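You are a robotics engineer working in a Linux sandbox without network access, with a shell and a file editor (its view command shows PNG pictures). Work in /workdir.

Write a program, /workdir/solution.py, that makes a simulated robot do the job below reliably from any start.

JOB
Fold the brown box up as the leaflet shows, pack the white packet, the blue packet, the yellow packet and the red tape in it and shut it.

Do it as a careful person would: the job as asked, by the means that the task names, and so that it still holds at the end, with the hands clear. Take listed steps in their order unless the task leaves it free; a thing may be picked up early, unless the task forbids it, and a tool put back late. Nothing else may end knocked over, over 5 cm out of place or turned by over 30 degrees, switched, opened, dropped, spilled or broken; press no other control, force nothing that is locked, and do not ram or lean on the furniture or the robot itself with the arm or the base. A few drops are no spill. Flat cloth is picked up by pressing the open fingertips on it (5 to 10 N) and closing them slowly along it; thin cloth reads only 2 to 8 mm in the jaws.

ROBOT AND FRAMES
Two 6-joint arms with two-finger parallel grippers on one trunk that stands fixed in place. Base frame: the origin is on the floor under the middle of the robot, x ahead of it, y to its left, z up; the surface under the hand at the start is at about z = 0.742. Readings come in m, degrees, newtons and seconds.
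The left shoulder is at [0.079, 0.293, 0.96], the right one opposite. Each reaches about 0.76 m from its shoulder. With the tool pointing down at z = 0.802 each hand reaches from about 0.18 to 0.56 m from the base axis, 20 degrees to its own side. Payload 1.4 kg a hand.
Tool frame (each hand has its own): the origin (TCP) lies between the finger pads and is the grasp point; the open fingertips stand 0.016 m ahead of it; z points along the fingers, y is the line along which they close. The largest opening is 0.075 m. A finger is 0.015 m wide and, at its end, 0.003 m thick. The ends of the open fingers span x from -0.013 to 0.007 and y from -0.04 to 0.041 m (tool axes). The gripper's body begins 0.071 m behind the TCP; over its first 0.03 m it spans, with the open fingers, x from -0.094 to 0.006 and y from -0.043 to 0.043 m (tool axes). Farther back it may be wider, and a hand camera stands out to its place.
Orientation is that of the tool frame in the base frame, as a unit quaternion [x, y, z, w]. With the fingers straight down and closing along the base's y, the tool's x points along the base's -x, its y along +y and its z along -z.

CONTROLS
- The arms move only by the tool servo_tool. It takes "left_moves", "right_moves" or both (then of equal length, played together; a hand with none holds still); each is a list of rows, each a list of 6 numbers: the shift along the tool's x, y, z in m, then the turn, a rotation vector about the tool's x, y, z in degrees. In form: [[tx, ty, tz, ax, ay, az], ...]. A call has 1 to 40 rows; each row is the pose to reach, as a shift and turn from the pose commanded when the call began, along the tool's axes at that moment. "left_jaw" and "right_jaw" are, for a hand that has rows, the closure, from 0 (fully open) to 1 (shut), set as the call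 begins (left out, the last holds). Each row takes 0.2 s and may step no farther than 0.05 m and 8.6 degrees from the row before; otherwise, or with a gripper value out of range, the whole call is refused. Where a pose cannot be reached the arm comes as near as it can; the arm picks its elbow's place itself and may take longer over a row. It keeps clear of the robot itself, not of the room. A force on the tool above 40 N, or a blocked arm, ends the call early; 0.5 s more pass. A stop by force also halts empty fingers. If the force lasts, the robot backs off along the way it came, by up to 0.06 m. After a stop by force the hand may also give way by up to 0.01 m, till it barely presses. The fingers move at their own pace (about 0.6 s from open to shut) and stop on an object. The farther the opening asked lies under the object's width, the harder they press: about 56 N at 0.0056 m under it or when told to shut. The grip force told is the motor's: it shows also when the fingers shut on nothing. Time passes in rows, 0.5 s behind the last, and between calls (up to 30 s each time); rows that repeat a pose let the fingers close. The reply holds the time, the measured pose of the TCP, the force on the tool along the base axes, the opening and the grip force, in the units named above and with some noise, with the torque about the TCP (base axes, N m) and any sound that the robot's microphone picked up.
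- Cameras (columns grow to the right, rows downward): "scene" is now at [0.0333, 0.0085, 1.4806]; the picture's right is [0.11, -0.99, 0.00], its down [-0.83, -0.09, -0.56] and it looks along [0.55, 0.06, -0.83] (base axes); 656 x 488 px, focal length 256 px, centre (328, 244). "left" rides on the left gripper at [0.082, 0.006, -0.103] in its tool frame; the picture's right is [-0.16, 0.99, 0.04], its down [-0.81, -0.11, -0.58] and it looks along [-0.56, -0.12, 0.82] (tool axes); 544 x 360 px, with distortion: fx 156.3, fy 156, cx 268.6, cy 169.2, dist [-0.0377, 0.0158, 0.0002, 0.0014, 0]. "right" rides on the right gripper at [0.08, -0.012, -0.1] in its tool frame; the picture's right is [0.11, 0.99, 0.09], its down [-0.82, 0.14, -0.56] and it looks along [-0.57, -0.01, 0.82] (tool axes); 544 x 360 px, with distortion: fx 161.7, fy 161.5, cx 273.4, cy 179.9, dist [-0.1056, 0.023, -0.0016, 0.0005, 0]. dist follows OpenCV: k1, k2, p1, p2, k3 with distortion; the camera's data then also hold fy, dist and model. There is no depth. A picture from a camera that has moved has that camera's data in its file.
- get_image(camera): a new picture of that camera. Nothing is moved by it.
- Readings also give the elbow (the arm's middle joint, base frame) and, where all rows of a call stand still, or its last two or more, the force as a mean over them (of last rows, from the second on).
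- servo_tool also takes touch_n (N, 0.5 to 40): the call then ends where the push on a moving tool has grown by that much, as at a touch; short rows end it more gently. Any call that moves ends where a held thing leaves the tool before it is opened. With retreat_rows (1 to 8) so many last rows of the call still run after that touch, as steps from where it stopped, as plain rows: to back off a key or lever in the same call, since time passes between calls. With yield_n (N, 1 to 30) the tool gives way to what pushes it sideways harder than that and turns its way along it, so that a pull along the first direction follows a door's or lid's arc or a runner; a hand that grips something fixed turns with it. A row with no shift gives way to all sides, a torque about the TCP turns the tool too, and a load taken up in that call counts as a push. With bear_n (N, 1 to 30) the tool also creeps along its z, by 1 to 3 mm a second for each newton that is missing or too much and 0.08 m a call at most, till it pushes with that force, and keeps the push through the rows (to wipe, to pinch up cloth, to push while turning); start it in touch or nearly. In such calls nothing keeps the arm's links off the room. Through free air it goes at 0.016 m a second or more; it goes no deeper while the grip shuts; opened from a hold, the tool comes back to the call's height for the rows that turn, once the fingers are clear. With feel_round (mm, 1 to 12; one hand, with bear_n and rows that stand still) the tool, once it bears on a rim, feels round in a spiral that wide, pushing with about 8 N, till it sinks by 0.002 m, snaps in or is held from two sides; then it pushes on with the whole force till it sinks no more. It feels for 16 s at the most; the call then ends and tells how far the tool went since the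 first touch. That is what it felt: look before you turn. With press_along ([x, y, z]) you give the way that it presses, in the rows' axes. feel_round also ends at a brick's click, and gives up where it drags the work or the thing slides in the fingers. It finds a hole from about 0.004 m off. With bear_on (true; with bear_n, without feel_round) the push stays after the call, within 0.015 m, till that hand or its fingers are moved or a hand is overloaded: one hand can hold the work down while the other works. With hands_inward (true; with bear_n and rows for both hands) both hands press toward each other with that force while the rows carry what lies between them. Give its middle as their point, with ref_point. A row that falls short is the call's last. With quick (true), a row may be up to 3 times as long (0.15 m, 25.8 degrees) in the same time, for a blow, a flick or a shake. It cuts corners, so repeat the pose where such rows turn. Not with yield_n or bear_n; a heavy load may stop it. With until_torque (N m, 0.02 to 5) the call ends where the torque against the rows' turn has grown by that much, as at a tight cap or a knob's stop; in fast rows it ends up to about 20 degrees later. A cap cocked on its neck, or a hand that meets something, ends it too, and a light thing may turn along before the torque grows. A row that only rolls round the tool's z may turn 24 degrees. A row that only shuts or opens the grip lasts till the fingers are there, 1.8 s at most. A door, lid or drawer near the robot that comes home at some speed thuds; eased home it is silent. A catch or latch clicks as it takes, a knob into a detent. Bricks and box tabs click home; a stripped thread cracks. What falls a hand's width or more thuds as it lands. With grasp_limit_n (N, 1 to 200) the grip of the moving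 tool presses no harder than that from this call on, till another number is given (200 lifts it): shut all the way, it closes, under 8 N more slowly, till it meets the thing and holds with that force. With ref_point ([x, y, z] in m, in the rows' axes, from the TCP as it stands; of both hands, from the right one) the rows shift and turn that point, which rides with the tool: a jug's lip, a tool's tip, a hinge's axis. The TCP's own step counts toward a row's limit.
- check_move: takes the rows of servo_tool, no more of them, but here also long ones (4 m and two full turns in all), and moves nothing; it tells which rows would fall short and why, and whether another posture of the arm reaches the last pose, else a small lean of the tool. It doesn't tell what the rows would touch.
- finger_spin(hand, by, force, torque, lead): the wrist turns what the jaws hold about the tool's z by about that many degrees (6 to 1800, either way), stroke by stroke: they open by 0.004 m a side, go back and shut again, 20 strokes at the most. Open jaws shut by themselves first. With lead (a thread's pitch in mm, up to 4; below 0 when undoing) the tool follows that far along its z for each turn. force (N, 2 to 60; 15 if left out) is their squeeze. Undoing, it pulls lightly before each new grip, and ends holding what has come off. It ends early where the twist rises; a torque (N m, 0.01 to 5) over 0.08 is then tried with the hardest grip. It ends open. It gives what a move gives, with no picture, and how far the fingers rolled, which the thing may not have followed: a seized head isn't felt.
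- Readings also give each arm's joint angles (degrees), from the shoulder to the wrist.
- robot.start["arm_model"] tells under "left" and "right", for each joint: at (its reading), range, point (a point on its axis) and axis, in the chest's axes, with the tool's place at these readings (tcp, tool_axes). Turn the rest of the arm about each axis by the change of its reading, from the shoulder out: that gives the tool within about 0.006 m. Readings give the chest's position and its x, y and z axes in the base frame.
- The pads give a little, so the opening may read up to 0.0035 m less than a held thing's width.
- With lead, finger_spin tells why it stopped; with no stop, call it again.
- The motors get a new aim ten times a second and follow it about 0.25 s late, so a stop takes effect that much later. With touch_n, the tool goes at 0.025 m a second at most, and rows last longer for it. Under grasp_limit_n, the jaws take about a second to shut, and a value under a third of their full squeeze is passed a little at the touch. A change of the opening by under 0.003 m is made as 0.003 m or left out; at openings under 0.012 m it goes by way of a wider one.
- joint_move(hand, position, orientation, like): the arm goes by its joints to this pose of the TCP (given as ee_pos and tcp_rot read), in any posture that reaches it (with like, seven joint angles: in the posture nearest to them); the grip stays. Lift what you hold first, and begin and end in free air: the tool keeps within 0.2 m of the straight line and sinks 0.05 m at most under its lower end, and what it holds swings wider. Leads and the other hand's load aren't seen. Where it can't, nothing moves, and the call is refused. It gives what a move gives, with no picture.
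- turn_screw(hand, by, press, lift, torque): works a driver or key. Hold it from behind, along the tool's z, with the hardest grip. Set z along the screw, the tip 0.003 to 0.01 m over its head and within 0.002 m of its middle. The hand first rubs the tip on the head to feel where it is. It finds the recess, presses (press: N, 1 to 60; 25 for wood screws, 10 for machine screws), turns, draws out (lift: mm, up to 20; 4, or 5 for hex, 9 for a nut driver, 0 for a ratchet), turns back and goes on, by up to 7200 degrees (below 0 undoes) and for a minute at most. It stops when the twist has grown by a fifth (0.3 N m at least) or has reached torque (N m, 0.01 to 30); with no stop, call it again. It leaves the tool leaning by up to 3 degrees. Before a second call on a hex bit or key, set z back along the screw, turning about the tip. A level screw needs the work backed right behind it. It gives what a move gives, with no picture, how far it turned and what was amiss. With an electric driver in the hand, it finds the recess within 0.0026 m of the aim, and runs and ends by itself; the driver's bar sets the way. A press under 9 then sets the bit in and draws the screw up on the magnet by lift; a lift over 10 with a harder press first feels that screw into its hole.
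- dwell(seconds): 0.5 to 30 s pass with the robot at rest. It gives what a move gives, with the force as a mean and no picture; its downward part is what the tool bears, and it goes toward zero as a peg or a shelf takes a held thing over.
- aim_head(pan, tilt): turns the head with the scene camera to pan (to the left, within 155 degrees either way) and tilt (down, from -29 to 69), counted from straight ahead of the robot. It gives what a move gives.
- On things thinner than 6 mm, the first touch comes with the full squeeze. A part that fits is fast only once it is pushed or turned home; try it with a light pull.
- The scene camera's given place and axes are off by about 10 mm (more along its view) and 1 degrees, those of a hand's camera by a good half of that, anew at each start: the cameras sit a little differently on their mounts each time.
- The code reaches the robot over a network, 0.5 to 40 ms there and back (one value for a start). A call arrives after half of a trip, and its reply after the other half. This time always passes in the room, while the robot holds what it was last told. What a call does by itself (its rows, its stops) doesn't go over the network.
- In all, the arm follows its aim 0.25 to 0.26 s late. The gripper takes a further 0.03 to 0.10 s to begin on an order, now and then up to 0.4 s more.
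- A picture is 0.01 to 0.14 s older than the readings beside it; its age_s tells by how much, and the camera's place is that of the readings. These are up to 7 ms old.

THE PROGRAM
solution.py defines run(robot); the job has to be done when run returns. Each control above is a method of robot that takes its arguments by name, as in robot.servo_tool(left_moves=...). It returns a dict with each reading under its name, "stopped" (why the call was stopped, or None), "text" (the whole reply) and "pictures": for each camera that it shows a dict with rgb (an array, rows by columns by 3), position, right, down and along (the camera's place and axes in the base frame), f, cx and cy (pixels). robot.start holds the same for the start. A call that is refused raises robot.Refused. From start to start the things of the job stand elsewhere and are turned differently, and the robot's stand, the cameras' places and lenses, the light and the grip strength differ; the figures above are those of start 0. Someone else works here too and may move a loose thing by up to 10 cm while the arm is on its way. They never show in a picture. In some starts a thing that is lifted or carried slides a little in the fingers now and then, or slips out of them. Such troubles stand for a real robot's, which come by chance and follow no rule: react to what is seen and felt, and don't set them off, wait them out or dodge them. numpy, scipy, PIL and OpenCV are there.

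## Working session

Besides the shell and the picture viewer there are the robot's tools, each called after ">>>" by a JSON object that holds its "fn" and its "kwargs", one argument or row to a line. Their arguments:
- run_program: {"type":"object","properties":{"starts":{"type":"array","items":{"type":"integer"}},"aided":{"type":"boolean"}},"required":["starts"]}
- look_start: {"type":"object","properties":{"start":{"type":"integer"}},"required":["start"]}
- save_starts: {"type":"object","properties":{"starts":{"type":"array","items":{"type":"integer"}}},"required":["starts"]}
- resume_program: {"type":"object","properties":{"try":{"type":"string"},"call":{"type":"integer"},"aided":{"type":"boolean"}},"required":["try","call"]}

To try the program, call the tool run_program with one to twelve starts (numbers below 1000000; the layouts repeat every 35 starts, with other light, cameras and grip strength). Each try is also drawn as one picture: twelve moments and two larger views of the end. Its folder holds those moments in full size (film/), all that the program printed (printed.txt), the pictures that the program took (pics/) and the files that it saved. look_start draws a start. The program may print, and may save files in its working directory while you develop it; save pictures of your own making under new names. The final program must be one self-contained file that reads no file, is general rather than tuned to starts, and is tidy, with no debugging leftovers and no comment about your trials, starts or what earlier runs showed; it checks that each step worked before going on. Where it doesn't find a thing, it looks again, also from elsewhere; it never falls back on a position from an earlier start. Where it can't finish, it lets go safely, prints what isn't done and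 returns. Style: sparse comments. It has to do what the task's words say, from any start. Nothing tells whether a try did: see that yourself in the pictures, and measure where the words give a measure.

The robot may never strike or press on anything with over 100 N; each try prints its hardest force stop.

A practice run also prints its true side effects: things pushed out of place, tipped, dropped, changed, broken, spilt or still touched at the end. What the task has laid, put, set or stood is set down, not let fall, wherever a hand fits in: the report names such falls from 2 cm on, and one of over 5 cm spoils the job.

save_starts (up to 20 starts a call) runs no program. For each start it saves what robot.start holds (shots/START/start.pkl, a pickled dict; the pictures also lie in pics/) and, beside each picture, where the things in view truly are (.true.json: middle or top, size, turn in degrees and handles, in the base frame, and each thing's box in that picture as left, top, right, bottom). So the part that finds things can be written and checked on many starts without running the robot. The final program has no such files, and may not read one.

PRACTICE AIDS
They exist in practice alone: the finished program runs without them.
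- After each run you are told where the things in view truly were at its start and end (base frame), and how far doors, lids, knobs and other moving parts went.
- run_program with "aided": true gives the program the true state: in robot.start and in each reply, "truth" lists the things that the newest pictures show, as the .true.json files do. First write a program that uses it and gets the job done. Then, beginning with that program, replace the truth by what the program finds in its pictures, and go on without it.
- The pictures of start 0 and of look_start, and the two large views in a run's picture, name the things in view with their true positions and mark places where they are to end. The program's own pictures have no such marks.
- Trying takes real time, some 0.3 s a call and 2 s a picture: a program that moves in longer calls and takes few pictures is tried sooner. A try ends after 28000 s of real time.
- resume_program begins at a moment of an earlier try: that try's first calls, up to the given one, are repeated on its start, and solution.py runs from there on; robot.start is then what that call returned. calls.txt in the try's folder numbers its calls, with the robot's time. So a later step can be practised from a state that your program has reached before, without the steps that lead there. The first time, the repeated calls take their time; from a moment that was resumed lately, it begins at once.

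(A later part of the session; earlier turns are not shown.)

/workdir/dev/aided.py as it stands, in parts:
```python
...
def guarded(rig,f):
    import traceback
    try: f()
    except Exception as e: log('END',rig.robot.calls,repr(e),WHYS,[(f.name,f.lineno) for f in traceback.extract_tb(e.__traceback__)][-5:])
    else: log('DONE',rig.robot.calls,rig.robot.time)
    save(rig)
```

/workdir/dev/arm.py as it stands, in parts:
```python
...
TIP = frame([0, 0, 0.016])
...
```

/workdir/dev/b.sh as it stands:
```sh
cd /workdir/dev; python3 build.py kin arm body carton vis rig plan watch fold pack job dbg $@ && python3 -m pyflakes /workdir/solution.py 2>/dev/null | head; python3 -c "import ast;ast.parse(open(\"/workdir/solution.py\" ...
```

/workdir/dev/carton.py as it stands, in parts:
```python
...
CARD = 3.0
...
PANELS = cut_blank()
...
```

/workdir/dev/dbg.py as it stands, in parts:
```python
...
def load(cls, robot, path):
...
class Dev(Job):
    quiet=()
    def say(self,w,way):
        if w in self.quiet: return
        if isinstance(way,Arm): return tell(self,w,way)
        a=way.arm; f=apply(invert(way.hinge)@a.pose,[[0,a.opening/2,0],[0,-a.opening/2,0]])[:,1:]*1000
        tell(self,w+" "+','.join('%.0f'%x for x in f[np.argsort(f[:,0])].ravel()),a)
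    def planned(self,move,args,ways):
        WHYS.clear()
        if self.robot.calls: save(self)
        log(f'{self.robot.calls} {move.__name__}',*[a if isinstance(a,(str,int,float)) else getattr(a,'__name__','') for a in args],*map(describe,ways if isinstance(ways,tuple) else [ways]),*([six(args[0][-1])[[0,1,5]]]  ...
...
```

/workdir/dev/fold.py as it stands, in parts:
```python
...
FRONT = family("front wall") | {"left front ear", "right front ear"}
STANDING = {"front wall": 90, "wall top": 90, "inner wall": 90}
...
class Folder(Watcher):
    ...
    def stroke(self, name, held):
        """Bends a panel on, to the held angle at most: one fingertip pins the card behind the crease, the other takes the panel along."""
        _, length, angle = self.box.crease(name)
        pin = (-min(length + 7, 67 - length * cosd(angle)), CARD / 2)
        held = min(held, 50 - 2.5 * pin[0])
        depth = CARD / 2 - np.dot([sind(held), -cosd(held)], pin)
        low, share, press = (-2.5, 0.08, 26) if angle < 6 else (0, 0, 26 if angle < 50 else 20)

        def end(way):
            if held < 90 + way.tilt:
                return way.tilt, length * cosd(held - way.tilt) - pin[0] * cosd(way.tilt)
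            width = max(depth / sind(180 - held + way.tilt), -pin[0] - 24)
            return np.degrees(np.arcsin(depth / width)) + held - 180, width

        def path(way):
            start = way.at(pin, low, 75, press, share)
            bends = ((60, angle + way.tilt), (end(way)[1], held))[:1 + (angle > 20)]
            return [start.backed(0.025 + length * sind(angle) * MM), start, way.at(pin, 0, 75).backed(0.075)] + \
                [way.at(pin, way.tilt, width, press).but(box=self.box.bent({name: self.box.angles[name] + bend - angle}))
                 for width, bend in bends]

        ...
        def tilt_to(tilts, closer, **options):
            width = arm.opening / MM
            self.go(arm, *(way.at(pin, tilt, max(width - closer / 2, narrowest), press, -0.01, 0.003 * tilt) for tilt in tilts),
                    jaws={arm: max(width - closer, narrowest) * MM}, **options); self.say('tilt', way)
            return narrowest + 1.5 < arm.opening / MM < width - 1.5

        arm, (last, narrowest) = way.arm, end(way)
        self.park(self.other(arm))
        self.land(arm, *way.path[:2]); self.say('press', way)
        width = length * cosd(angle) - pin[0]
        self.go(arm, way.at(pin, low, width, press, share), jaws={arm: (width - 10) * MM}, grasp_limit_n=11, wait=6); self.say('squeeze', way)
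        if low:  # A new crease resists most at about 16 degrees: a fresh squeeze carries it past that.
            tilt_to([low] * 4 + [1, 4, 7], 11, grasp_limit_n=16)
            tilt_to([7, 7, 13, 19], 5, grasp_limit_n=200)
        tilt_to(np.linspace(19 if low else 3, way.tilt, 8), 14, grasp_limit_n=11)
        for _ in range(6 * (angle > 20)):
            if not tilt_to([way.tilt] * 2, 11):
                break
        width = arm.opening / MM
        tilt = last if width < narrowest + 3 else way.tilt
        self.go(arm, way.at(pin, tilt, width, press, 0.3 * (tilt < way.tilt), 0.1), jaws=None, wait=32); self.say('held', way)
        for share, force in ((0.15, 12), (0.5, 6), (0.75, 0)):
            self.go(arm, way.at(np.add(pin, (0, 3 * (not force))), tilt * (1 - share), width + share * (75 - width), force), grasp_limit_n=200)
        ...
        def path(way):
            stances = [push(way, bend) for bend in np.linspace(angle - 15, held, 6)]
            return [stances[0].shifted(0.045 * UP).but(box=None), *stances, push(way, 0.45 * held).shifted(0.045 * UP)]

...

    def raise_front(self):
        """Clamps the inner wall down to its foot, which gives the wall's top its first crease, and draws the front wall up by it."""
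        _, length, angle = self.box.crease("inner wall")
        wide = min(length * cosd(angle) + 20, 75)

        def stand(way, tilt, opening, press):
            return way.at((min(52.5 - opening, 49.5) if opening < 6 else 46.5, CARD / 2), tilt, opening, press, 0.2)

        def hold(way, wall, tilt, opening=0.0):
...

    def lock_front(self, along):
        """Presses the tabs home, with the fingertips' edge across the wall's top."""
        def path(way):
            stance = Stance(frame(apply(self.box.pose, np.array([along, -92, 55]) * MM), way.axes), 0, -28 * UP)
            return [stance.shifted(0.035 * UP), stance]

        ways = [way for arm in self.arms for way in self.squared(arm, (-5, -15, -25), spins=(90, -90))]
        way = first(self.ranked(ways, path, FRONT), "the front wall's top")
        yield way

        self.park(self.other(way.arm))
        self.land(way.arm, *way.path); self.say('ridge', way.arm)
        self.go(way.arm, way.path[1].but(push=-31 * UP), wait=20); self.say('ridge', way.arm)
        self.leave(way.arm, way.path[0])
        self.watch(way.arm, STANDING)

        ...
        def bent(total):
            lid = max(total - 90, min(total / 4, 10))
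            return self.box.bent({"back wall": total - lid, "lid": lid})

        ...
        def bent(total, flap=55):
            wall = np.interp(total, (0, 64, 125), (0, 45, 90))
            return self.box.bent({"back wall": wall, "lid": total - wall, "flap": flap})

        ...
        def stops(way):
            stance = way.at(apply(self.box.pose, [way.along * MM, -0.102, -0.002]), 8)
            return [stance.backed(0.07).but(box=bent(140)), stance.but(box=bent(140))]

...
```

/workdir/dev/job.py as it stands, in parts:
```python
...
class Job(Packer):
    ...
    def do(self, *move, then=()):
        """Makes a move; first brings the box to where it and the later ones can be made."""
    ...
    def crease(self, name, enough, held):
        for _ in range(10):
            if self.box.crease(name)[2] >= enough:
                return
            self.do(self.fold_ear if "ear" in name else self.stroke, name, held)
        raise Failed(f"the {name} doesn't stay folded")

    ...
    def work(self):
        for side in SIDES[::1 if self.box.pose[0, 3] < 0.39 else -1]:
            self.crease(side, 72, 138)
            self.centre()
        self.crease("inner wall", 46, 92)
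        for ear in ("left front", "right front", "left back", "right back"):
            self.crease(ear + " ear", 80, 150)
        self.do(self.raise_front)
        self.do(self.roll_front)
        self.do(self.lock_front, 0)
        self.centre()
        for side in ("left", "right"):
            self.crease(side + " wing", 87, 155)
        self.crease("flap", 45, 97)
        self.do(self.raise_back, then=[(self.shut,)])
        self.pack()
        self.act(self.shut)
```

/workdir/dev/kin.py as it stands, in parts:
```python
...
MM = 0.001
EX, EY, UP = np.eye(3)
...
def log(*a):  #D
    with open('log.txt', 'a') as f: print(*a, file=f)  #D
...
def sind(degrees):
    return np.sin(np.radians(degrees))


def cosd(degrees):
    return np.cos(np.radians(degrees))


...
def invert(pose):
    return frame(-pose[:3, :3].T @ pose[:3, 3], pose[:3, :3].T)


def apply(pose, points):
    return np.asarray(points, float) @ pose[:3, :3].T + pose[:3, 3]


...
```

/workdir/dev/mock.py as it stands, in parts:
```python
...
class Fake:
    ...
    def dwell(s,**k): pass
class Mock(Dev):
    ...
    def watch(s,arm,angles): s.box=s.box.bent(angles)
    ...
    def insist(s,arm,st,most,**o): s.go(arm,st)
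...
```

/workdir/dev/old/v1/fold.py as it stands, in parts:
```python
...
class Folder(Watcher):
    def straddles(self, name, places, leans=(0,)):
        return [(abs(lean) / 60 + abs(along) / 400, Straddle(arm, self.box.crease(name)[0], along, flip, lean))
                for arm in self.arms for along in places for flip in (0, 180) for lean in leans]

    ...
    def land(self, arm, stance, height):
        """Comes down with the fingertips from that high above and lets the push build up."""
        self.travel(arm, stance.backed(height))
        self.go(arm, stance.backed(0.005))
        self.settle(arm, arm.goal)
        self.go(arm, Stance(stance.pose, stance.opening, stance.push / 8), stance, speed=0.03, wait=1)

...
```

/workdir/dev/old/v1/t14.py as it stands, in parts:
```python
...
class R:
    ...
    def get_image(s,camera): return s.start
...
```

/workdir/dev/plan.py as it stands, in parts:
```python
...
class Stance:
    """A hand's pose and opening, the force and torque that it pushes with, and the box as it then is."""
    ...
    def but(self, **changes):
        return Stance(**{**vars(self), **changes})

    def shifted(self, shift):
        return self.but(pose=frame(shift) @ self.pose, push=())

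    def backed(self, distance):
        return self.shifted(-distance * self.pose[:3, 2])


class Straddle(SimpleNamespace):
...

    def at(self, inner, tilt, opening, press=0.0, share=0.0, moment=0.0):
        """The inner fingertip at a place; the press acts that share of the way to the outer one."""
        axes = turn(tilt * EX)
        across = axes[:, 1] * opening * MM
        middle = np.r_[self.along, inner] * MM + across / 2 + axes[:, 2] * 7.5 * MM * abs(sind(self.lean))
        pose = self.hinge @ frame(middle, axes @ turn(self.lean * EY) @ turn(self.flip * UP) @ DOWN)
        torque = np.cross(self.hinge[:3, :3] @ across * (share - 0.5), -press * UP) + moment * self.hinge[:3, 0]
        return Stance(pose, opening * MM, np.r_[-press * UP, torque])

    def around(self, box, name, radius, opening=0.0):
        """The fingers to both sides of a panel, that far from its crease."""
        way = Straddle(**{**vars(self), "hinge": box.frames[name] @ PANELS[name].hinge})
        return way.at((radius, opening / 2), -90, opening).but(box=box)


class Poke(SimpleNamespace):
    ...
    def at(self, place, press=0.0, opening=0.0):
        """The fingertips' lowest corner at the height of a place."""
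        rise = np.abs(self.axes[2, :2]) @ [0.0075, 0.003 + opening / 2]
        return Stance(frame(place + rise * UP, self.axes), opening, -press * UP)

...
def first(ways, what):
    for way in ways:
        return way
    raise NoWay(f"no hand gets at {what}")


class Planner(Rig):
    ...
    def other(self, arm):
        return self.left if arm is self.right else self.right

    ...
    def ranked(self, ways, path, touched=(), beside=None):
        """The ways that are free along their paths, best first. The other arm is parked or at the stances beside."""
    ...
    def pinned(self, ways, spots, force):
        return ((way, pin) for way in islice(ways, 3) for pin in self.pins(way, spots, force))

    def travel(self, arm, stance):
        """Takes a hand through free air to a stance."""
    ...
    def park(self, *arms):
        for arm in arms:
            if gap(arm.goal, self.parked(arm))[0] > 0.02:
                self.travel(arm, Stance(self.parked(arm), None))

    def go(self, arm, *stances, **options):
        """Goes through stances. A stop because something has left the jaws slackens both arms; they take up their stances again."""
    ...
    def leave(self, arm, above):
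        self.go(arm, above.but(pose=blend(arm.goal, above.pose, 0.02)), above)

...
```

```bash
cd /workdir/dev
python3 - <<'E'
import re
s=open('fold.py').read()
s=s.replace("low, share, press = (-2.5, 0.08, 26) if angle < 6 else (0, 0, 26 if angle < 50 else 20)","low, share, press = (-2.5, 0.08, 31) if angle < 4 else (0, 0, 26 if angle < 50 else 20)")
a=s.index("        self.go(arm, way.at(pin, low, width, press, share), jaws")
b=s.index("        tilt_to(np.linspace(19 if low")
s=s[:a]+'''        jaws = {arm: (width - 11) * MM}
        self.go(arm, way.at(pin, low, width, press, share, drag=-low), jaws=jaws, grasp_limit_n=16 if low else 11, wait=6); self.say('squeeze', way)
        if low:  # A new crease resists most at about 16 degrees, and the edge creeps off the pad unless that is passed quickly.
            self.go(arm, *(way.at(pin, tilt, min(width, arm.opening / MM), press, drag=-low) for tilt in [low] * 5 + [3.5, 9.5, 15.5]),
                    jaws=jaws, grasp_limit_n=22); self.say('break', way)
            press = 26
'''+s[b:]
open('fold.py','w').write(s)
s=open('plan.py').read()
s=s.replace("press=0.0, share=0.0, moment=0.0):","press=0.0, share=0.0, moment=0.0, drag=0.0):")
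s=s.replace("return Stance(pose, opening * MM, np.r_[-press * UP, torque])","return Stance(pose, opening * MM, np.r_[-press * UP - drag * self.hinge[:3, 1], torque])")
open('plan.py','w').write(s)
E
cat > x4.py <<'E'
from aided import *
def resumed(robot):
    import glob
    name=open('/workdir/dev/resume.txt').read().split()
    for n in name:
        rig=load(Aided,robot,n)
        if all(np.linalg.norm((a.read@invert(TIP))[:3,3]-robot.start[a.name+'_ee_pos'])<.0015 for a in rig.arms) and n.split('/')[0][3:]==os.path.basename(os.getcwd())[3:] or len(name)==1: return rig
def run(robot):
    s=resumed(robot); s.record=True
    guarded(s,lambda:s.do(s.raise_front))
E
echo 076_start8/323 076_start13/340 > resume.txt; bash b.sh aided x4; tail -12 ../runs/076_start8/log.txt; tail -5 ../runs/076_start13/log.txt; cat show.py mont.py last.sh
```

```text
  287 held: l 70,-58,29 e3,-0,-1 F-2,1,-1 | RFe=148 Rs=70
  292 watch: | RFe=88
292 fold_ear left back ear 150 r(15,-45,0)0.4 l(15,0,0)1.0
  300 start: r -142,128,4 e0,-0,-0 F-0,-0,1 |
  302 held: r -79,57,34 e-5,1,2 F5,2,0 | LBe=151 Ls=69
  307 watch: | LBe=89
307 fold_ear right back ear 150 r(15,-90,0)1.0 l(15,0,0)1.0
  316 start: r 127,132,12 e0,-1,-0 F2,0,2 |
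  318 held: r 76,59,32 e6,1,-1 F-2,1,-0 | RBe=154
  323 watch: | RBe=91
323 raise_front l(-30,0,0,10)1.0 r(15,0,0)1.0
END 323 SystemError('stop') {} [('guarded', 1640), ('work', 1524), ('do', 1472), ('act', 1463), ('planned', 1637)]
  333 start: r 138,128,9 e1,-2,-1 F-1,-1,2 |
  335 held: r 75,58,31 e5,0,-2 F-1,-0,-1 | RBe=153 Rs=70
  340 watch: | RBe=90
340 raise_front l(0,0,0,10)1.0 r(15,0,0)1.0
END 340 SystemError('stop') {} [('guarded', 1640), ('work', 1524), ('do', 1472), ('act', 1463), ('planned', 1637)]
import sys,glob,cv2
sys.path.insert(0,'/workdir/dev')
from mont import mont
run=sorted(glob.glob(f'/workdir/runs/{sys.argv[1]}*'))[-1]; F=sorted(glob.glob(run+'/my/*.png'))
if len(sys.argv)>2:
    if ':' in sys.argv[2]: a,b=map(int,sys.argv[2].split(':')); F=[f for f in F if a<=int(f.split('/')[-1][:3])<=b]
    else: F=[f for f in F if int(f.split('/')[-1][:3]) in map(int,sys.argv[2].split(','))]
if len(sys.argv)>3: F=[f for f in F if sys.argv[3] in f]
ims=[]
for f in F:
    im=cv2.imread(f)
    if 'scene' in f and im.shape[0]==488: im=cv2.resize(im[140:340,170:442],None,fx=2,fy=2,interpolation=cv2.INTER_CUBIC)
    elif im.shape[0]==360: im=im[:280].copy()
    cv2.putText(im,f.split('/')[-1][:-4],(2,14),0,.5,(0,255,255),1); ims.append(im)
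ims and mont(ims,min(3,len(ims)),'/workdir/view/a.png')
import sys, cv2, numpy as np
def mont(ims, cols, out):
    h=max(i.shape[0] for i in ims); w=max(i.shape[1] for i in ims)
    rows=(len(ims)+cols-1)//cols
    M=np.zeros((rows*h,cols*w,3),np.uint8)
    for k,i in enumerate(ims):
        M[k//cols*h:k//cols*h+i.shape[0],k%cols*w:k%cols*w+i.shape[1]]=i
    cv2.imwrite(out,M)
cd /workdir; d=$(ls -d runs/* | tail -1); cat $d/log.txt | cut -c1-220; python3 dev/show.py $(basename $d) $@
```

>>> {"fn": "resume_program", "kwargs": {
  "try": "076_start8",
  "call": 323,
  "aided": true
}}

```text
start 8: the program ran to its end; ended at 631 s after 0 calls; force stops 0; side effects: none; picture: runs/079_start8/film.png
truly, at the start (base frame, m): brown box middle [0.487, -0.079, 0.742], turned 177.0 degrees; white packet middle [0.372, 0.233, 0.751], turned -66.0 degrees; brown box inside top [0.487, -0.081, 0.743], turned 177.0 degrees; blue packet middle [0.368, 0.155, 0.751], turned -19.0 degrees; yellow packet middle [0.555, 0.274, 0.75], turned 45.0 degrees; red tape middle [0.577, 0.193, 0.75], turned -51.0 degrees; brown box right side middle [0.37, -0.072, 0.742], turned to 0.0 degrees (shut 90.0, open 0.0); brown box right front ear middle [0.378, 0.05, 0.742], turned to -0.0 degrees (shut 90.0, open 0.0); brown box right back ear middle [0.364, -0.194, 0.742], turned to 0.0 degrees (shut 90.0, open 0.0); polishing case middle [0.305, 0.602, 0.777], turned -90.0 degrees; medium buffing wheel middle [0.211, 0.359, 0.747], turned -81.0 degrees; brown box front wall middle [0.495, 0.043, 0.742], turned to -0.0 degrees (shut 90.0, open 0.0); large buffing wheel middle [0.311, 0.354, 0.747], turned -104.0 degrees; brown box wall top middle [0.496,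 0.072, 0.742], turned to -0.0 degrees (shut 90.0, open 0.0); brown box back wall middle [0.48, -0.201, 0.742], turned to -0.0 degrees (shut 90.0, open 0.0); brown box inner wall middle [0.498, 0.1, 0.742], turned to 0.0 degrees (shut 90.0, open 0.0)
truly, at the end (base frame, m): brown box middle [0.441, -0.103, 0.742], turned 180.0 degrees; white packet middle [0.372, 0.233, 0.751], turned -66.0 degrees; brown box inside top [0.441, -0.105, 0.743], turned 180.0 degrees; blue packet middle [0.368, 0.155, 0.751], turned -19.0 degrees; yellow packet middle [0.555, 0.274, 0.75], turned 45.0 degrees; red tape middle [0.577, 0.193, 0.75], turned -51.0 degrees; brown box right back ear middle [0.367, -0.195, 0.776], turned to 91.0 degrees (shut 90.0, open 0.0); brown box back wall middle [0.441, -0.225, 0.742], turned to -0.2 degrees (shut 90.0, open 0.0); brown box right side middle [0.341, -0.103, 0.766], turned to 69.6 degrees (shut 90.0, open 0.0); brown box left back ear middle [0.515, -0.197, 0.776], turned to 89.2 degrees (shut 90.0, open 0.0); brown box right lid wing middle [0.333, -0.345, 0.742], turned to 0.1 degrees (shut 90.0, open 0.0); brown box lid middle [0.441, -0.342, 0.742], turned to 0.1 degrees (shut 90.0, open 0.0); brown box left side middle [0.542, -0.103, 0.766], turned to 68.7 degrees (shut 90.0, open 0.0); brown box right front ear middle [0.368, -0.008, 0.776], turned to 87.6 degrees (shut 90.0, open 0.0); brown box left lid wing middle [0.548, -0.346, 0.742], turned to 0.2 degrees (shut 90.0, open 0.0); brown box lid flap middle [0.44, -0.455, 0.742], turned to 0.0 degrees (shut 90.0, open 0.0)
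truly, parts that move: brown box right side turns from 90 (shut) to 0 (open) degrees: 0 at the start, 0 to 129 on the way, 69.6 at the end; brown box right front ear turns from 90 (shut) to 0 (open) degrees: -0 at the start, -0 to 148.4 on the way, 87.6 at the end; brown box right back ear turns from 90 (shut) to 0 (open) degrees: 0 at the start, 0 to 153.9 on the way, 91 at the end; brown box front wall turns from 90 (shut) to 0 (open) degrees: -0 at the start, -0.1 to 0.2 on the way, 0 at the end; brown box wall top turns from 90 (shut) to 0 (open) degrees: -0 at the start, -0 to 21.3 on the way, 8.8 at the end; brown box back wall turns from 90 (shut) to 0 (open) degrees: -0 at the start, -0.2 to 0.2 on the way, -0.2 at the end; brown box inner wall turns from 90 (shut) to 0 (open) degrees: 0 at the start, 0 to 76.4 on the way, 43.4 at the end; brown box right lid wing turns from 90 (shut) to 0 (open) degrees: 0 at the start, 0 to 0.1 on the way, 0.1 at the end
```

```bash
cd /workdir/dev; cat ../runs/079_start8/log.txt ../runs/079_start8/printed.txt | tail; ls ../runs/079_start8
```

```text
323 raise_front l(-30,0,0,10)1.0 r(15,0,0)1.0
END 323 SystemError('stop') {} [('guarded', 1642), ('<lambda>', 1656), ('do', 1474), ('act', 1465), ('planned', 1639)]
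calls.txt
film
film.png
log.txt
pics
printed.txt
solution.py
st
```

```bash
cd /workdir/dev; cat >> aided.py <<'E'
def resumed(robot,cls=Aided):
    name=open('/workdir/dev/resume.txt').read().split()
    for n in name:
        rig=load(cls,robot,n); rig.stop=None; rig.quiet=(); rig.snaps=()
        if all(np.linalg.norm((a.read@invert(TIP))[:3,3]-robot.start[a.name+'_ee_pos'])<.0015 for a in rig.arms) and n.split('/')[0][3:]==os.path.basename(os.getcwd())[3:] or len(name)==1: return rig
E
python3 - <<'E'
s=open('dbg.py').read()
s=s.replace("""    quiet=()
    def say(self,w,way):
""","""    quiet=(); snaps=()
    def snap(self,*cams):
        os.makedirs('my',exist_ok=True)
        for c in cams or ('scene','left','right'):
            im=np.asarray(self.robot.get_image(camera=c)['pictures'][c]['rgb'])[...,::-1]; cv2.imwrite(f'my/{self.robot.calls%1000:03d}_{c}.png',im)
    def say(self,w,way):
        if w in self.snaps: self.snap(*self.snaps[w].split())
""")
open('dbg.py','w').write(s)
E
cat > x4.py <<'E'
from aided import *
def run(robot):
    s=resumed(robot); s.snaps={'clamp':'right','held':'right scene'}
    guarded(s,lambda:s.do(s.raise_front))
E
bash b.sh aided x4
```

```text
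(no output)
```

>>> {"fn": "resume_program", "kwargs": {
  "try": "076_start8",
  "call": 323,
  "aided": true
}}

```text
start 8: the program ran to its end; ended at 687 s after 33 calls; force stops 0; side effects: none; picture: runs/080_start8/film.png
truly, at the start (base frame, m): brown box middle [0.487, -0.079, 0.742], turned 177.0 degrees; white packet middle [0.372, 0.233, 0.751], turned -66.0 degrees; brown box inside top [0.487, -0.081, 0.743], turned 177.0 degrees; blue packet middle [0.368, 0.155, 0.751], turned -19.0 degrees; yellow packet middle [0.555, 0.274, 0.75], turned 45.0 degrees; red tape middle [0.577, 0.193, 0.75], turned -51.0 degrees; brown box right side middle [0.37, -0.072, 0.742], turned to 0.0 degrees (shut 90.0, open 0.0); brown box right front ear middle [0.378, 0.05, 0.742], turned to -0.0 degrees (shut 90.0, open 0.0); brown box right back ear middle [0.364, -0.194, 0.742], turned to 0.0 degrees (shut 90.0, open 0.0); polishing case middle [0.305, 0.602, 0.777], turned -90.0 degrees; medium buffing wheel middle [0.211, 0.359, 0.747], turned -81.0 degrees; brown box front wall middle [0.495, 0.043, 0.742], turned to -0.0 degrees (shut 90.0, open 0.0); large buffing wheel middle [0.311, 0.354, 0.747], turned -104.0 degrees; brown box wall top middle [0.496, 0.072, 0.742], turned to -0.0 degrees (shut 90.0, open 0.0); brown box back wall middle [0.48, -0.201, 0.742], turned to -0.0 degrees (shut 90.0, open 0.0); brown box inner wall middle [0.498, 0.1, 0.742], turned to 0.0 degrees (shut 90.0, open 0.0)
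truly, at the end (base frame, m): brown box middle [0.442, -0.104, 0.742], turned 180.0 degrees; white packet middle [0.372, 0.233, 0.751], turned -66.0 degrees; brown box inside top [0.442, -0.106, 0.743], turned 180.0 degrees; blue packet middle [0.368, 0.155, 0.751], turned -19.0 degrees; yellow packet middle [0.555, 0.274, 0.75], turned 45.0 degrees; red tape middle [0.577, 0.193, 0.75], turned -51.0 degrees; brown box inner wall middle [0.442, 0.042, 0.798], turned to 38.0 degrees (shut 90.0, open 0.0); brown box right back ear middle [0.368, -0.197, 0.776], turned to 90.7 degrees (shut 90.0, open 0.0); brown box wall top middle [0.442, 0.039, 0.77], turned to 18.7 degrees (shut 90.0, open 0.0); brown box right front ear middle [0.369, -0.009, 0.776], turned to 87.5 degrees (shut 90.0, open 0.0); brown box right side middle [0.341, -0.104, 0.766], turned to 69.6 degrees (shut 90.0, open 0.0); brown box front wall middle [0.442, 0.015, 0.755], turned to 30.4 degrees (shut 90.0, open 0.0); brown box back wall middle [0.441, -0.226, 0.742], turned to 0.0 degrees (shut 90.0, open 0.0); brown box left back ear middle [0.515, -0.198, 0.776], turned to 89.0 degrees (shut 90.0, open 0.0); brown box left front ear middle [0.515, -0.01, 0.776], turned to 88.0 degrees (shut 90.0, open 0.0); brown box left side middle [0.542, -0.104, 0.766], turned to 68.7 degrees (shut 90.0, open 0.0)
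truly, parts that move: brown box right side turns from 90 (shut) to 0 (open) degrees: 0 at the start, 0 to 69.6 on the way, 69.6 at the end; brown box right front ear turns from 90 (shut) to 0 (open) degrees: -0 at the start, -0 to 87.6 on the way, 87.5 at the end; brown box right back ear turns from 90 (shut) to 0 (open) degrees: 0 at the start, 0 to 91 on the way, 90.7 at the end; brown box front wall turns from 90 (shut) to 0 (open) degrees: -0 at the start, -0.1 to 56.9 on the way, 30.4 at the end; brown box wall top turns from 90 (shut) to 0 (open) degrees: -0 at the start, -0 to 35.1 on the way, 18.7 at the end; brown box back wall turns from 90 (shut) to 0 (open) degrees: -0 at the start, -0.2 to -0 on the way, 0 at the end; brown box inner wall turns from 90 (shut) to 0 (open) degrees: 0 at the start, 0 to 71.8 on the way, 38 at the end; brown box left back ear turns from 90 (shut) to 0 (open) degrees: 89.2 at the start, 89 to 89.2 on the way, 89 at the end
```

```bash
cd /workdir/dev; bash last.sh
```

```text
323 raise_front l(-30,0,0,10)1.0 r(15,0,0)1.0
  330 stand 45,3,103,3: l 32,-171,3 e2,1,1 F2,-2,26 o57.7 | box441,-103/180 B=368,155,751/-19 LBe=89 LFe=88 Ls=69 R=577,193,750/-51 RBe=91 RFe=88 Rs=70 W=372,233,751/-66 Y=555,274,750/45 in=43 top=9
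  331 close 45,3,95,2: l 33,-167,3 e3,1,1 F1,-2,25 o49.7 |
  332 close 45,3,87,2: l 33,-163,3 e3,1,1 F-1,-1,24 o41.6 | in=44
  333 close 46,3,81,2: l 33,-160,3 e3,0,1 F1,-3,26 o34.7 | box441,-102/180 in=51 top=10
  334 close 46,3,73,2: l 33,-156,3 e3,0,1 F2,-3,26 o26.6 | in=58 top=13
  335 close 46,3,65,3: l 33,-152,3 e3,0,1 F1,-2,25 o18.9 | in=64 top=15
  336 close 46,3,58,3: l 33,-149,3 e3,-0,2 F2,-3,24 o12.3 | in=70 top=18
  337 close 51,3,57,3: l 33,-150,3 e3,-3,1 F-2,-1,25 o5.9 | box442,-104/180 in=72 top=21
  339 clamp 52,2,56,3: l 32,-151,3 e2,-3,1 F1,-2,10 o4.6 | in=71 top=34
  346 clamp 52,3,56,3: l 32,-151,3 e2,-3,1 F2,-2,11 o4.6 | box441,-104/180 in=70 top=35
  350 held 26,48,28,48: l 33,-123,48 e3,-27,-5 F3,-6,-1 o2.4 | box442,-104/180 fw=57 in=22 top=13
  352 open 30,41,47,40: l 32,-135,40 e2,-9,-4 F1,-1,-1 o16.4 | fw=35 in=34 top=19
  356 watch: | fw=30 in=38
DONE 356 0
```

View /workdir/view/a.png

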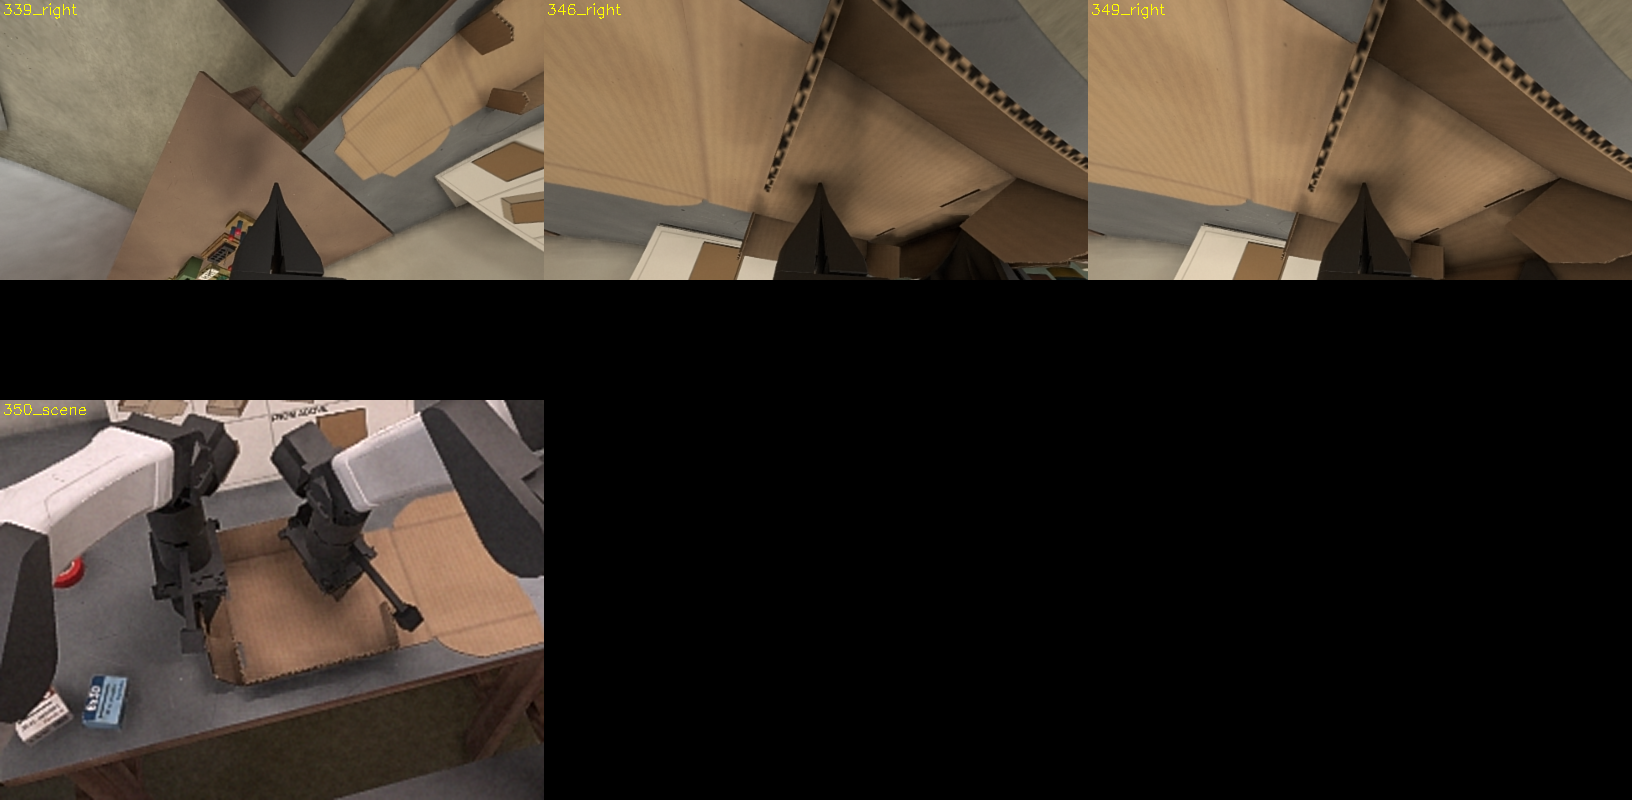

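```bash
cd /workdir/runs; for r in 045 046 047 048 049 050 051 052 053 054 055 056; do echo "== $r"; python3 - $r <<'E'
import sys,glob,re
T=open(glob.glob(f'/workdir/runs/{sys.argv[1]}*/log.txt')[0]).read().split('\n'); st={}; out=[]; last=None
for l in T:
    for k,v in re.findall(r'\b(fw|top|in)=(-?\d+)',l): st[k]=v
    cur=(st.get('fw'),st.get('top'),st.get('in'))
    if cur!=last: out.append(re.sub(r'^\s*\d+ ','',l).split(':')[0][:10].strip()+' '+'/'.join(str(c) for c in cur)); last=cur
print('; '.join(out)[:900])
E
done; grep -h 'top=\|in=' 076_start8/log.txt 076_start13/log.txt | sed 's/^ *[0-9]* //; s/ .*|//' | sed 's/box[^ ]*//' | tr '\n' ';' | cut -c1-1500
```

```text
== 045
sync None/None/None; sync None/11/29; == saved b 0/11/29; sync 34/12/29; insist [-0 35/12/30; insist [-0 54/14/34; insist [-0 69/16/36; insist [-0 86/16/36; insist [-0 90/22/45; insist [-0 91/25/53; insist [-0 91/28/60; insist [-1 91/30/75; insist [-1 91/24/96; insist [-1 91/24/105; insist [-1 90/25/112; insist [-1 90/28/115; squeeze [- 90/36/125; push [-6.7 90/50/123; hard [-6. 91/55/123; open [-23. 86/38/100; off [-17.2 52/28/73
== 046
choose { None/None/None; insist [-0 35/12/30; insist [-0 54/14/34; insist [-0 65/17/38; insist [ 0 80/17/38; insist [ 0 90/19/42; insist [ 0 90/24/50; insist [-0 90/25/63; insist [0. 90/28/73; insist [ 0 90/28/81; insist [-0 90/25/96; insist [-0 89/26/108; insist [-1 89/33/112; insist [-1 89/34/115; squeeze [- 90/47/123; push [-11. 90/58/122; push [-8.4 90/58/121; shear [-21 90/60/119; mid [-3.9 90/60/120; open [-13. 89/45/110; off [-18. 84/40/91; sync 84/40/90
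== 047
choose { None/None/None; insist [-0 35/12/30; insist [-0 54/14/34; insist [-0 64/17/38; insist [-0 78/18/40; insist [-0 90/19/41; insist [-0 90/24/50; insist [-0 91/27/64; insist [-0 91/30/72; insist [-1 91/27/91; insist [0. 89/26/108; insist [ 0 89/31/114; insist [-0 90/43/117; insist [0. 91/56/123; squeeze [- 90/56/121; ease [-7.4 90/54/121; down [-3.6 90/57/120; shut [-1.6 90/58/121; ridge 6 90/59/121; ridge 25 90/59/120; open [-10. 90/55/121; open [-14. 90/53/117; open [-20. 89/49/112
== 048
choose { None/None/None; ridge 3 90/59/121; jaw [-5.8 90/56/120; jaw [-9.9 90/53/117; ridge 12 90/55/116; ridge 20 90/62/109; jaw [-5.4 90/62/116; jaw [-4.3 90/62/118; ridge 3 90/61/118; jaw [-8.8 90/57/119; jaw [-12.8 90/54/115; jaw [-21.2 89/51/110; jaw [-29.1 88/50/104
== 049
choose { None/None/None; insist [-0 37/12/29; insist [ 0 50/12/30; insist [0. 64/15/34; insist [0. 81/15/34; insist [0. 90/18/39; insist [-0 90/21/43; insist [-0 91/24/48; insist [-0 91/26/52; insist [-0 91/29/56; insist [-0 91/31/61; insist [-0 91/33/67; insist [-0 91/34/71; insist [-0 91/31/80; insist [-0 90/29/88; insist [-0 90/28/94; insist [-0 90/29/102; insist [ - 90/27/119; insist [-0 90/29/123; insist [ 0 90/37/124; insist [ 0 90/42/124; insist [ 0 90/47/123; squeeze [- 90/48/122; open [-25. 89/37/115; off [-21.5 82/30/95; sync 81/29/94
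== 050
# 26 ser None/None/None
== 051
choose { None/None/None; nudge 34/None/None; nudge 33/None/None; insist [ 0 26/10/28; insist [ 0 30/10/28; insist [0. 41/13/31; insist [-0 58/14/31; insist [-0 63/14/30; insist [-0 80/9/19; insist [-1 90/6/12; insist [ - 90/8/15; insist [ - 90/9/17; insist [ - 91/12/20; insist [ - 91/13/20; insist [ - 91/15/20; insist [ - 91/17/20; insist [ - 91/18/21; insist [ - 91/20/22; insist [ - 91/22/21; insist [ - 91/23/23; insist [ - 91/24/26; insist [ - 91/24/29; insist [ - 91/24/30; squeeze [- 91/24/32; open [-40. 91/23/32; off [-16.9 67/13/31; sync 63/13/31
== 052
choose { None/None/None; ridge 3 90/58/121; jaw [-5.8 90/57/119; ridge 8 90/58/119; ridge 14 90/59/118; ridge 20 90/69/109
== 053
choose { None/None/None; ridge 3 90/58/121; jaw [-6.2 90/58/119; ridge 14 90/60/118; ridge 20 90/69/109; jaw [-11.4 90/69/108; jaw [-8. 90/70/108; jaw [-6.1 90/69/109; jaw [-5.8 90/72/108; jaw [-10.1 90/63/111; jaw [-15.4 89/61/108; jaw [-22. 89/58/103; jaw [-28.6 88/56/98
== 054
choose { None/None/None; ridge 3 90/58/121; jaw [-6.4 90/57/120; squeeze 8 90/59/120; ridge 14 90/60/119; ridge 20 90/61/119; ridge 24 90/61/118; ridge 28 90/63/116; squeeze 14 90/64/116; squeeze 25 90/64/115; squeeze 8 90/77/103; ridge 3 90/79/102; jaw [-8. 90/76/103; up 90/75/104; jaw [-21.9 90/74/105; jaw [-28.4 90/73/106
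== 055
sync 90/73/106
== 056
sync 90/73/106; ridge 3 90/75/104; ridge 8 90/76/103; ridge 12 90/79/100; ridge 16 90/80/99; ridge 24 90/81/98; ridge 28 90/89/91; ridge 32 90/90/91; ridge 3 89/89/91
held in=21 top=18;watch: in=7 top=5;held in=33 top=18;watch:  in=15 top=6;held  in=47 top=14;watch:  in=24 top=7;squeeze in=35 top=11;held in=74 top=21;watch:  in=41 top=9;squeeze in=50 top=11;held in=76 top=19;watch:  in=44 top=9;dragged:  Ls=75 in=43;held  in=26 top=13;watch:  in=10 top=0;held in=36 top=12;watch:  in=17 top=1;squeeze top=0;held in=50 top=9;watch: in=25 top=1;squeeze  in=40 top=6;held in=77 top=12;watch:  in=43 top=1;squeeze in=55 top=3;held in=88 top=10;watch:  in=50 top=1;
```

```bash
cd /workdir/dev
grep -n '^[0-9]' ../runs/076_start8/log.txt | cut -c1-70 | tail -12 | tr '\n' ';'; echo; grep  '^[0-9]' ../runs/076_start13/log.txt | cut -c1-70 | tail -9 | tr '\n' ';'
python3 - <<'E'
s=open('fold.py').read()
a=s.index("    def raise_front(self):"); b=s.index("    def lock_front(self")
s=s[:a]+'''    def crease_top(self):
        """Clamps the inner wall at its foot and tilts it, so that the first crease of the wall's top gives as well as the second."""
        _, length, angle = self.box.crease("inner wall")
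        wide = min(length * cosd(angle) + 20, 75)

        def stand(way, opening, press=24):
            return way.at((-4.5 if opening > 6 else -1.5, CARD / 2), 0, opening, press, 0.2)

        def tilted(way, tilt, opening=0.0, press=8):
            box = self.box.bent({"wall top": tilt + 22, "inner wall": 68})
            return way.around(box, "inner wall", 0, opening).but(push=np.r_[-press * UP, 0.04 * press * way.hinge[:3, 0]])

        def path(way):
            return [stand(way, wide).backed(0.075), stand(way, wide), tilted(way, 25), tilted(way, way.tilt), tilted(way, 0, 24).backed(0.075)]

        ways = self.straddles("inner wall", (0, -25, 25, -42, 42), (0, -12, 12, -24, 24), (56, 50, 45, 40))
        way = first(self.ranked(ways, path, STANDING), "the inner wall")
        yield way

        arm = way.arm
        self.park(self.other(arm))
        self.land(arm, *way.path[:2]); self.say('stand', way)
        for opening in np.linspace(wide, 3, int(wide / 7))[1:]:
            self.go(arm, stand(way, opening), grasp_limit_n=200); self.say('close', way)
        for part in np.linspace(5, way.tilt, 12).reshape(4, 3):
            self.go(arm, *(tilted(way, tilt) for tilt in part), wait=2); self.say('clamp', way)
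        self.robot.dwell(seconds=8); self.say('held', way)
        self.go(arm, *(tilted(way, tilt, press=4) for tilt in np.linspace(way.tilt, 0, 8)[1:]))
        self.go(arm, tilted(way, 0, 24, 0).shifted(0.003 * UP), wait=2); self.say('open', way)
        self.go(arm, way.path[-1])
        self.watch(arm, {"wall top": 45, "inner wall": 45})

    def raise_front(self):
        """Draws the front wall up by the inner wall while the other hand holds the box down."""
        def hold(way, wall, opening=0.0, force=0.0):
            fold = (90 + way.tilt * (1 - wall / 45) - wall) / 2
            box = self.box.bent({"front wall": wall, "wall top": fold, "inner wall": fold})
            return way.around(box, "inner wall", 22, opening).but(push=force * box.frames["front wall"][:3, 2])

        def path(way):
            return [hold(way, start, 40).backed(0.05), hold(way, start, 40), *(hold(way, wall, 0, 7) for wall in np.linspace(start, 90, 7)),
                    hold(way, 72, 0, 3), hold(way, 55), hold(way, 55, 16), hold(way, 55, 16).backed(0.05)]

        start = self.box.angles["front wall"]
        ways = self.straddles("front wall", (0, -30, 30, -55), (0, -12, 12, -24), (5,), [self.left])
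        way, pin = first(self.pinned(self.ranked(ways, path, FRONT), [(0, 10), (0, 30), (0, 50)], 22), "the inner wall")
        yield way, pin

        arm = way.arm
        self.park(pin.arm)
        self.travel(arm, way.path[0])
        self.land(pin.arm, pin.path[0], pin.path[-1])
        self.go(arm, way.path[1])
        self.go(arm, hold(way, start), wait=3); self.say('clamp', way)
        self.go(arm, *way.path[3:-4], speed=0.04)
        self.robot.dwell(seconds=7); self.say('held', way)
        self.go(arm, *way.path[-4:-2], speed=0.04)
        self.go(arm, way.path[-2], wait=1); self.say('open', way)
        self.go(arm, way.path[-1])
        self.leave(pin.arm, pin.path[0])
        self.watch(pin.arm, {name: way.path[-1].box.angles[name] for name in STANDING})

    def roll_front(self):
        """One finger turns the inner wall down till its tabs are in the slots, the other stands the front wall up and backs it."""
        def roll(way, wall, fold, tilt, spare):
            box = self.box.bent({"front wall": wall, "wall top": fold / 2, "inner wall": fold / 2})
            tip = apply(invert(way.hinge) @ box.frames["inner wall"] @ PANELS["inner wall"].hinge, [0, 0.036, -CARD / 2 * MM])[1:] / MM
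            tip += 3 * np.array([cosd(tilt), sind(tilt)]) * (wall + fold < 180 + tilt)
            opening = 30 if spare is None else (CARD / 2 - tip @ [sind(wall), -cosd(wall)]) / sind(wall - tilt) + spare
            return way.at(tip, tilt, opening).but(box=box)

        def path(way):
            stances = [roll(way, *key) for key in keys]
            loose = stances[-1].but(opening=0.026)
            return [stances[0].backed(0.03).but(box=None), *stances, loose, loose.backed(0.06)]

        wall, fold = self.box.angles["front wall"], self.box.angles["wall top"] + self.box.angles["inner wall"]
        keys = [(wall, bend, -38, None) for bend in np.linspace(fold - 10, 90, 4)]
        keys += [(wall + 6, 156 - wall, -38, 14), (75, 95, -34, 2), (90, 100, -22, 0), (90, 112, -10, 0)]
        keys += [(90, bend, 0, 0) for bend in (124, 138, 152, 166, 180)]
        ways = self.straddles("front wall", (0, -25, 25, -45), (0, -12, 12, -24), arms=[self.left])
        way, pin = first(self.pinned(self.ranked(ways, path, FRONT), [(0, 40), (0, 60), (0, 125)], 22), "the front wall")
        yield way, pin

        arm = way.arm
        self.park(pin.arm)
        self.travel(arm, way.path[0])
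        self.land(pin.arm, pin.path[0], pin.path[-1])
        for stance in way.path[1:-2]:
            self.insist(arm, stance, 10, speed=0.04, grasp_limit_n=200); self.say('roll', way)
        self.go(arm, way.path[-3].but(push=arm.push), jaws={arm: 0.004}, wait=20); self.say('squeeze', way)
        self.go(arm, way.path[-3], way.path[-2], wait=2); self.say('open', way)
        self.go(arm, way.path[-1])
        self.leave(pin.arm, pin.path[0])
        self.watch(pin.arm, STANDING)

'''+s[b:]
open('fold.py','w').write(s)
s=open('job.py').read()
s=s.replace('''        for ear in ("left front"''','''        self.do(self.crease_top)
        for ear in ("left front"''')
open('job.py','w').write(s)
E
OMP_NUM_THREADS=1 STOP=lock_front timeout 500 python3 mock.py 8 13; tail -8 /tmp/mock/8/log.txt /tmp/mock/13/log.txt | cut -c1-200
```

```text
41:160 stroke left side 138 r(0,180,12,30)1.0;45:177 stroke inner wall 92 l(-50,0,0,30)1.0;49:196 stroke inner wall 92 l(-50,0,0,30)1.0;53:211 stroke inner wall 92 l(-50,0,0,30)1.0;57:226 stroke inner wall 92 l(-50,0,0,30)1.0;61:240 stroke inner wall 92 l(-50,0,0,30)1.0;67:255 drag  r(0,0,0,90)1.0 [ 443.6 -105.7 -180. ];71:264 fold_ear left front ear 150 l(30,45,0)0.7 r(15,0,0)1.0;75:277 fold_ear right front ear 150 l(15,90,0)0.9 r(15,0,0)1.0;79:292 fold_ear left back ear 150 r(15,-45,0)0.4 l(15,0,0)1.0;83:307 fold_ear right back ear 150 r(15,-90,0)1.0 l(15,0,0)1.0;87:323 raise_front l(-30,0,0,10)1.0 r(15,0,0)1.0;
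223 stroke inner wall 92 l(-50,0,0,30)1.0;235 stroke inner wall 92 l(-50,0,0,30)1.0;251 stroke inner wall 92 r(-50,0,0,30)1.0;265 fold_ear left front ear 150 r(15,-45,0)0.1 l(42,0,0)0.3;283 fold_ear right front ear 150 l(15,45,0)1.0 r(15,0,0)1.0;298 fold_ear left back ear 150 r(15,-90,0)1.0 l(15,0,0)1.0;314 drag  r(0,180,0,87)1.0 [ 389.4 -116.6  178.8];323 fold_ear right back ear 150 r(0,-90,0)0.9 l(15,0,0)1.0;340 raise_front l(0,0,0,10)1.0 r(15,0,0)1.0;8 16s drags 3 carries 1 slides 0 lacks 0 FAILED stop {}
13 14s drags 1 carries 0 slides 0 lacks 2 FAILED stop {}tail: option used in invalid context -- 8
```

```bash
cd /workdir/dev; for n in 8 13; do grep -A30 crease_top /tmp/mock/$n/log.txt | cut -c1-200; done; cat > x4.py <<'E'
from aided import *
def run(robot):
    s=resumed(robot); s.snaps={'held':'scene'}; s.quiet=('close',)
    guarded(s,lambda:s.do(s.crease_top))
E
echo 076_start8/264 076_start13/265 > resume.txt; bash b.sh aided x4
```

```text
0 crease_top l(-42,0,-12,50)0.9
  no way no hand gets at the left front ear {'reach': 27, 'touched1': 5, 'things1': 7, 'touched2': 1}
  course [ 423.9  -20.  -163.3] ['blue packet']
0 carry blue packet <lambda> l()1.0 l(0,0)0.0
  no way no hand gets at the left front ear {'reach': 27, 'touched1': 5, 'things1': 7, 'touched2': 1}
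  course [ 423.9  -20.  -163.3] []
0 drag  l(0,180,0,90)1.0 [ 423.9  -20.  -163.3]
0 fold_ear left front ear 150 l(0,0,0)0.4 r(15,0,0)1.0
  no way no hand gets at the right front ear {'plate1': 15, 'plate0': 17, 'things2': 6, 'things3': 2}
  course [ 423.9  -20.  -171.3] []
0 drag  l(0,180,0,90)1.0 [ 423.9  -20.  -171.3]
0 fold_ear right front ear 150 l(0,-90,0)0.5 r(15,0,0)1.0
0 fold_ear left back ear 150 r(15,-45,0)1.0 l(15,90,0)1.0
0 fold_ear right back ear 150 r(15,-90,0)1.0 l(15,0,0)1.0
0 raise_front l(0,0,0,5)1.0 r(15,0,0)1.0
0 roll_front l(0,0,0,0)1.0 r(15,0,0)1.0
0 lock_front 0 l(-5,0,90)1.0
0 crease_top r(-42,0,-12,50)0.9
0 fold_ear left front ear 150 r(15,-45,0)0.3 l(42,0,0)0.5
  travel lacks -0.0 2 right
  travel lacks -0.5 4 left
  no way no hand gets at the right front ear {'things2': 18, 'things3': 5, 'things': 4, 'things1': 1, 'reach': 1983, 'virtual': 297, 'arm0': 394, 'edge': 12, 'plate0': 14}
  course [ 411.4 -119.3  179. ] []
0 drag  r(0,180,0,90)1.0 [ 411.4 -119.3  179. ]
0 fold_ear right front ear 150 l(0,-90,0)0.5 r(15,0,0)1.0
0 fold_ear left back ear 150 r(15,-45,0)1.0 l(15,90,0)1.0
0 fold_ear right back ear 150 r(15,-90,0)1.0 l(15,0,0)1.0
0 raise_front l(0,0,0,5)1.0 r(15,0,0)1.0
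0 roll_front l(-25,0,0,0)1.0 r(15,0,0)1.0
0 lock_front 0 r(-5,0,-90)1.0
```

>>> {"fn": "resume_program", "kwargs": {
  "try": "076_start8",
  "call": 264,
  "aided": true
}}

```text
start 8: the program ran to its end; ended at 511 s after 24 calls; force stops 0; side effects: none; picture: runs/081_start8/film.png
truly, at the start (base frame, m): brown box middle [0.487, -0.079, 0.742], turned 177.0 degrees; white packet middle [0.372, 0.233, 0.751], turned -66.0 degrees; brown box inside top [0.487, -0.081, 0.743], turned 177.0 degrees; blue packet middle [0.368, 0.155, 0.751], turned -19.0 degrees; yellow packet middle [0.555, 0.274, 0.75], turned 45.0 degrees; red tape middle [0.577, 0.193, 0.75], turned -51.0 degrees; brown box right side middle [0.37, -0.072, 0.742], turned to 0.0 degrees (shut 90.0, open 0.0); brown box right front ear middle [0.378, 0.05, 0.742], turned to -0.0 degrees (shut 90.0, open 0.0); brown box right back ear middle [0.364, -0.194, 0.742], turned to 0.0 degrees (shut 90.0, open 0.0); polishing case middle [0.305, 0.602, 0.777], turned -90.0 degrees; medium buffing wheel middle [0.211, 0.359, 0.747], turned -81.0 degrees; brown box front wall middle [0.495, 0.043, 0.742], turned to -0.0 degrees (shut 90.0, open 0.0); large buffing wheel middle [0.311, 0.354, 0.747], turned -104.0 degrees; brown box wall top middle [0.496, 0.072, 0.742], turned to -0.0 degrees (shut 90.0, open 0.0); brown box back wall middle [0.48, -0.201, 0.742], turned to -0.0 degrees (shut 90.0, open 0.0); brown box inner wall middle [0.498, 0.1, 0.742], turned to 0.0 degrees (shut 90.0, open 0.0)
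truly, at the end (base frame, m): brown box middle [0.441, -0.104, 0.742], turned 179.0 degrees; white packet middle [0.372, 0.233, 0.751], turned -66.0 degrees; brown box inside top [0.441, -0.106, 0.743], turned 179.0 degrees; blue packet middle [0.368, 0.155, 0.751], turned -19.0 degrees; yellow packet middle [0.555, 0.274, 0.75], turned 45.0 degrees; red tape middle [0.577, 0.193, 0.75], turned -51.0 degrees; brown box right front ear middle [0.345, 0.019, 0.767], turned to 0.0 degrees (shut 90.0, open 0.0); brown box inner wall middle [0.443, 0.05, 0.772], turned to 43.8 degrees (shut 90.0, open 0.0); brown box wall top middle [0.443, 0.046, 0.744], turned to 42.5 degrees (shut 90.0, open 0.0); brown box front wall middle [0.443, 0.018, 0.742], turned to -0.0 degrees (shut 90.0, open 0.0); brown box right side middle [0.344, -0.103, 0.767], turned to 75.7 degrees (shut 90.0, open 0.0); brown box left front ear middle [0.541, 0.017, 0.767], turned to 0.1 degrees (shut 90.0, open 0.0); brown box left side middle [0.539, -0.106, 0.767], turned to 75.4 degrees (shut 90.0, open 0.0); brown box right back ear middle [0.342, -0.225, 0.767], turned to 0.0 degrees (shut 90.0, open 0.0); polishing case middle [0.305, 0.602, 0.777], turned -90.0 degrees; brown box back wall middle [0.44, -0.227, 0.742], turned to 0.0 degrees (shut 90.0, open 0.0)
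truly, parts that move: brown box right side turns from 90 (shut) to 0 (open) degrees: 0 at the start, 0 to 129 on the way, 75.7 at the end; brown box right front ear turns from 90 (shut) to 0 (open) degrees: -0 at the start, -0 to -0 on the way, 0 at the end; brown box right back ear turns from 90 (shut) to 0 (open) degrees: 0 at the start, 0 to 0 on the way, 0 at the end; brown box front wall turns from 90 (shut) to 0 (open) degrees: -0 at the start, -0.1 to 0.2 on the way, -0 at the end; brown box wall top turns from 90 (shut) to 0 (open) degrees: -0 at the start, -0 to 74.5 on the way, 42.5 at the end; brown box back wall turns from 90 (shut) to 0 (open) degrees: -0 at the start, -0.1 to 0.2 on the way, 0 at the end; brown box inner wall turns from 90 (shut) to 0 (open) degrees: 0 at the start, 0 to 76.4 on the way, 43.8 at the end; brown box right lid wing turns from 90 (shut) to 0 (open) degrees: 0 at the start, 0 to 0.1 on the way, 0.1 at the end
```

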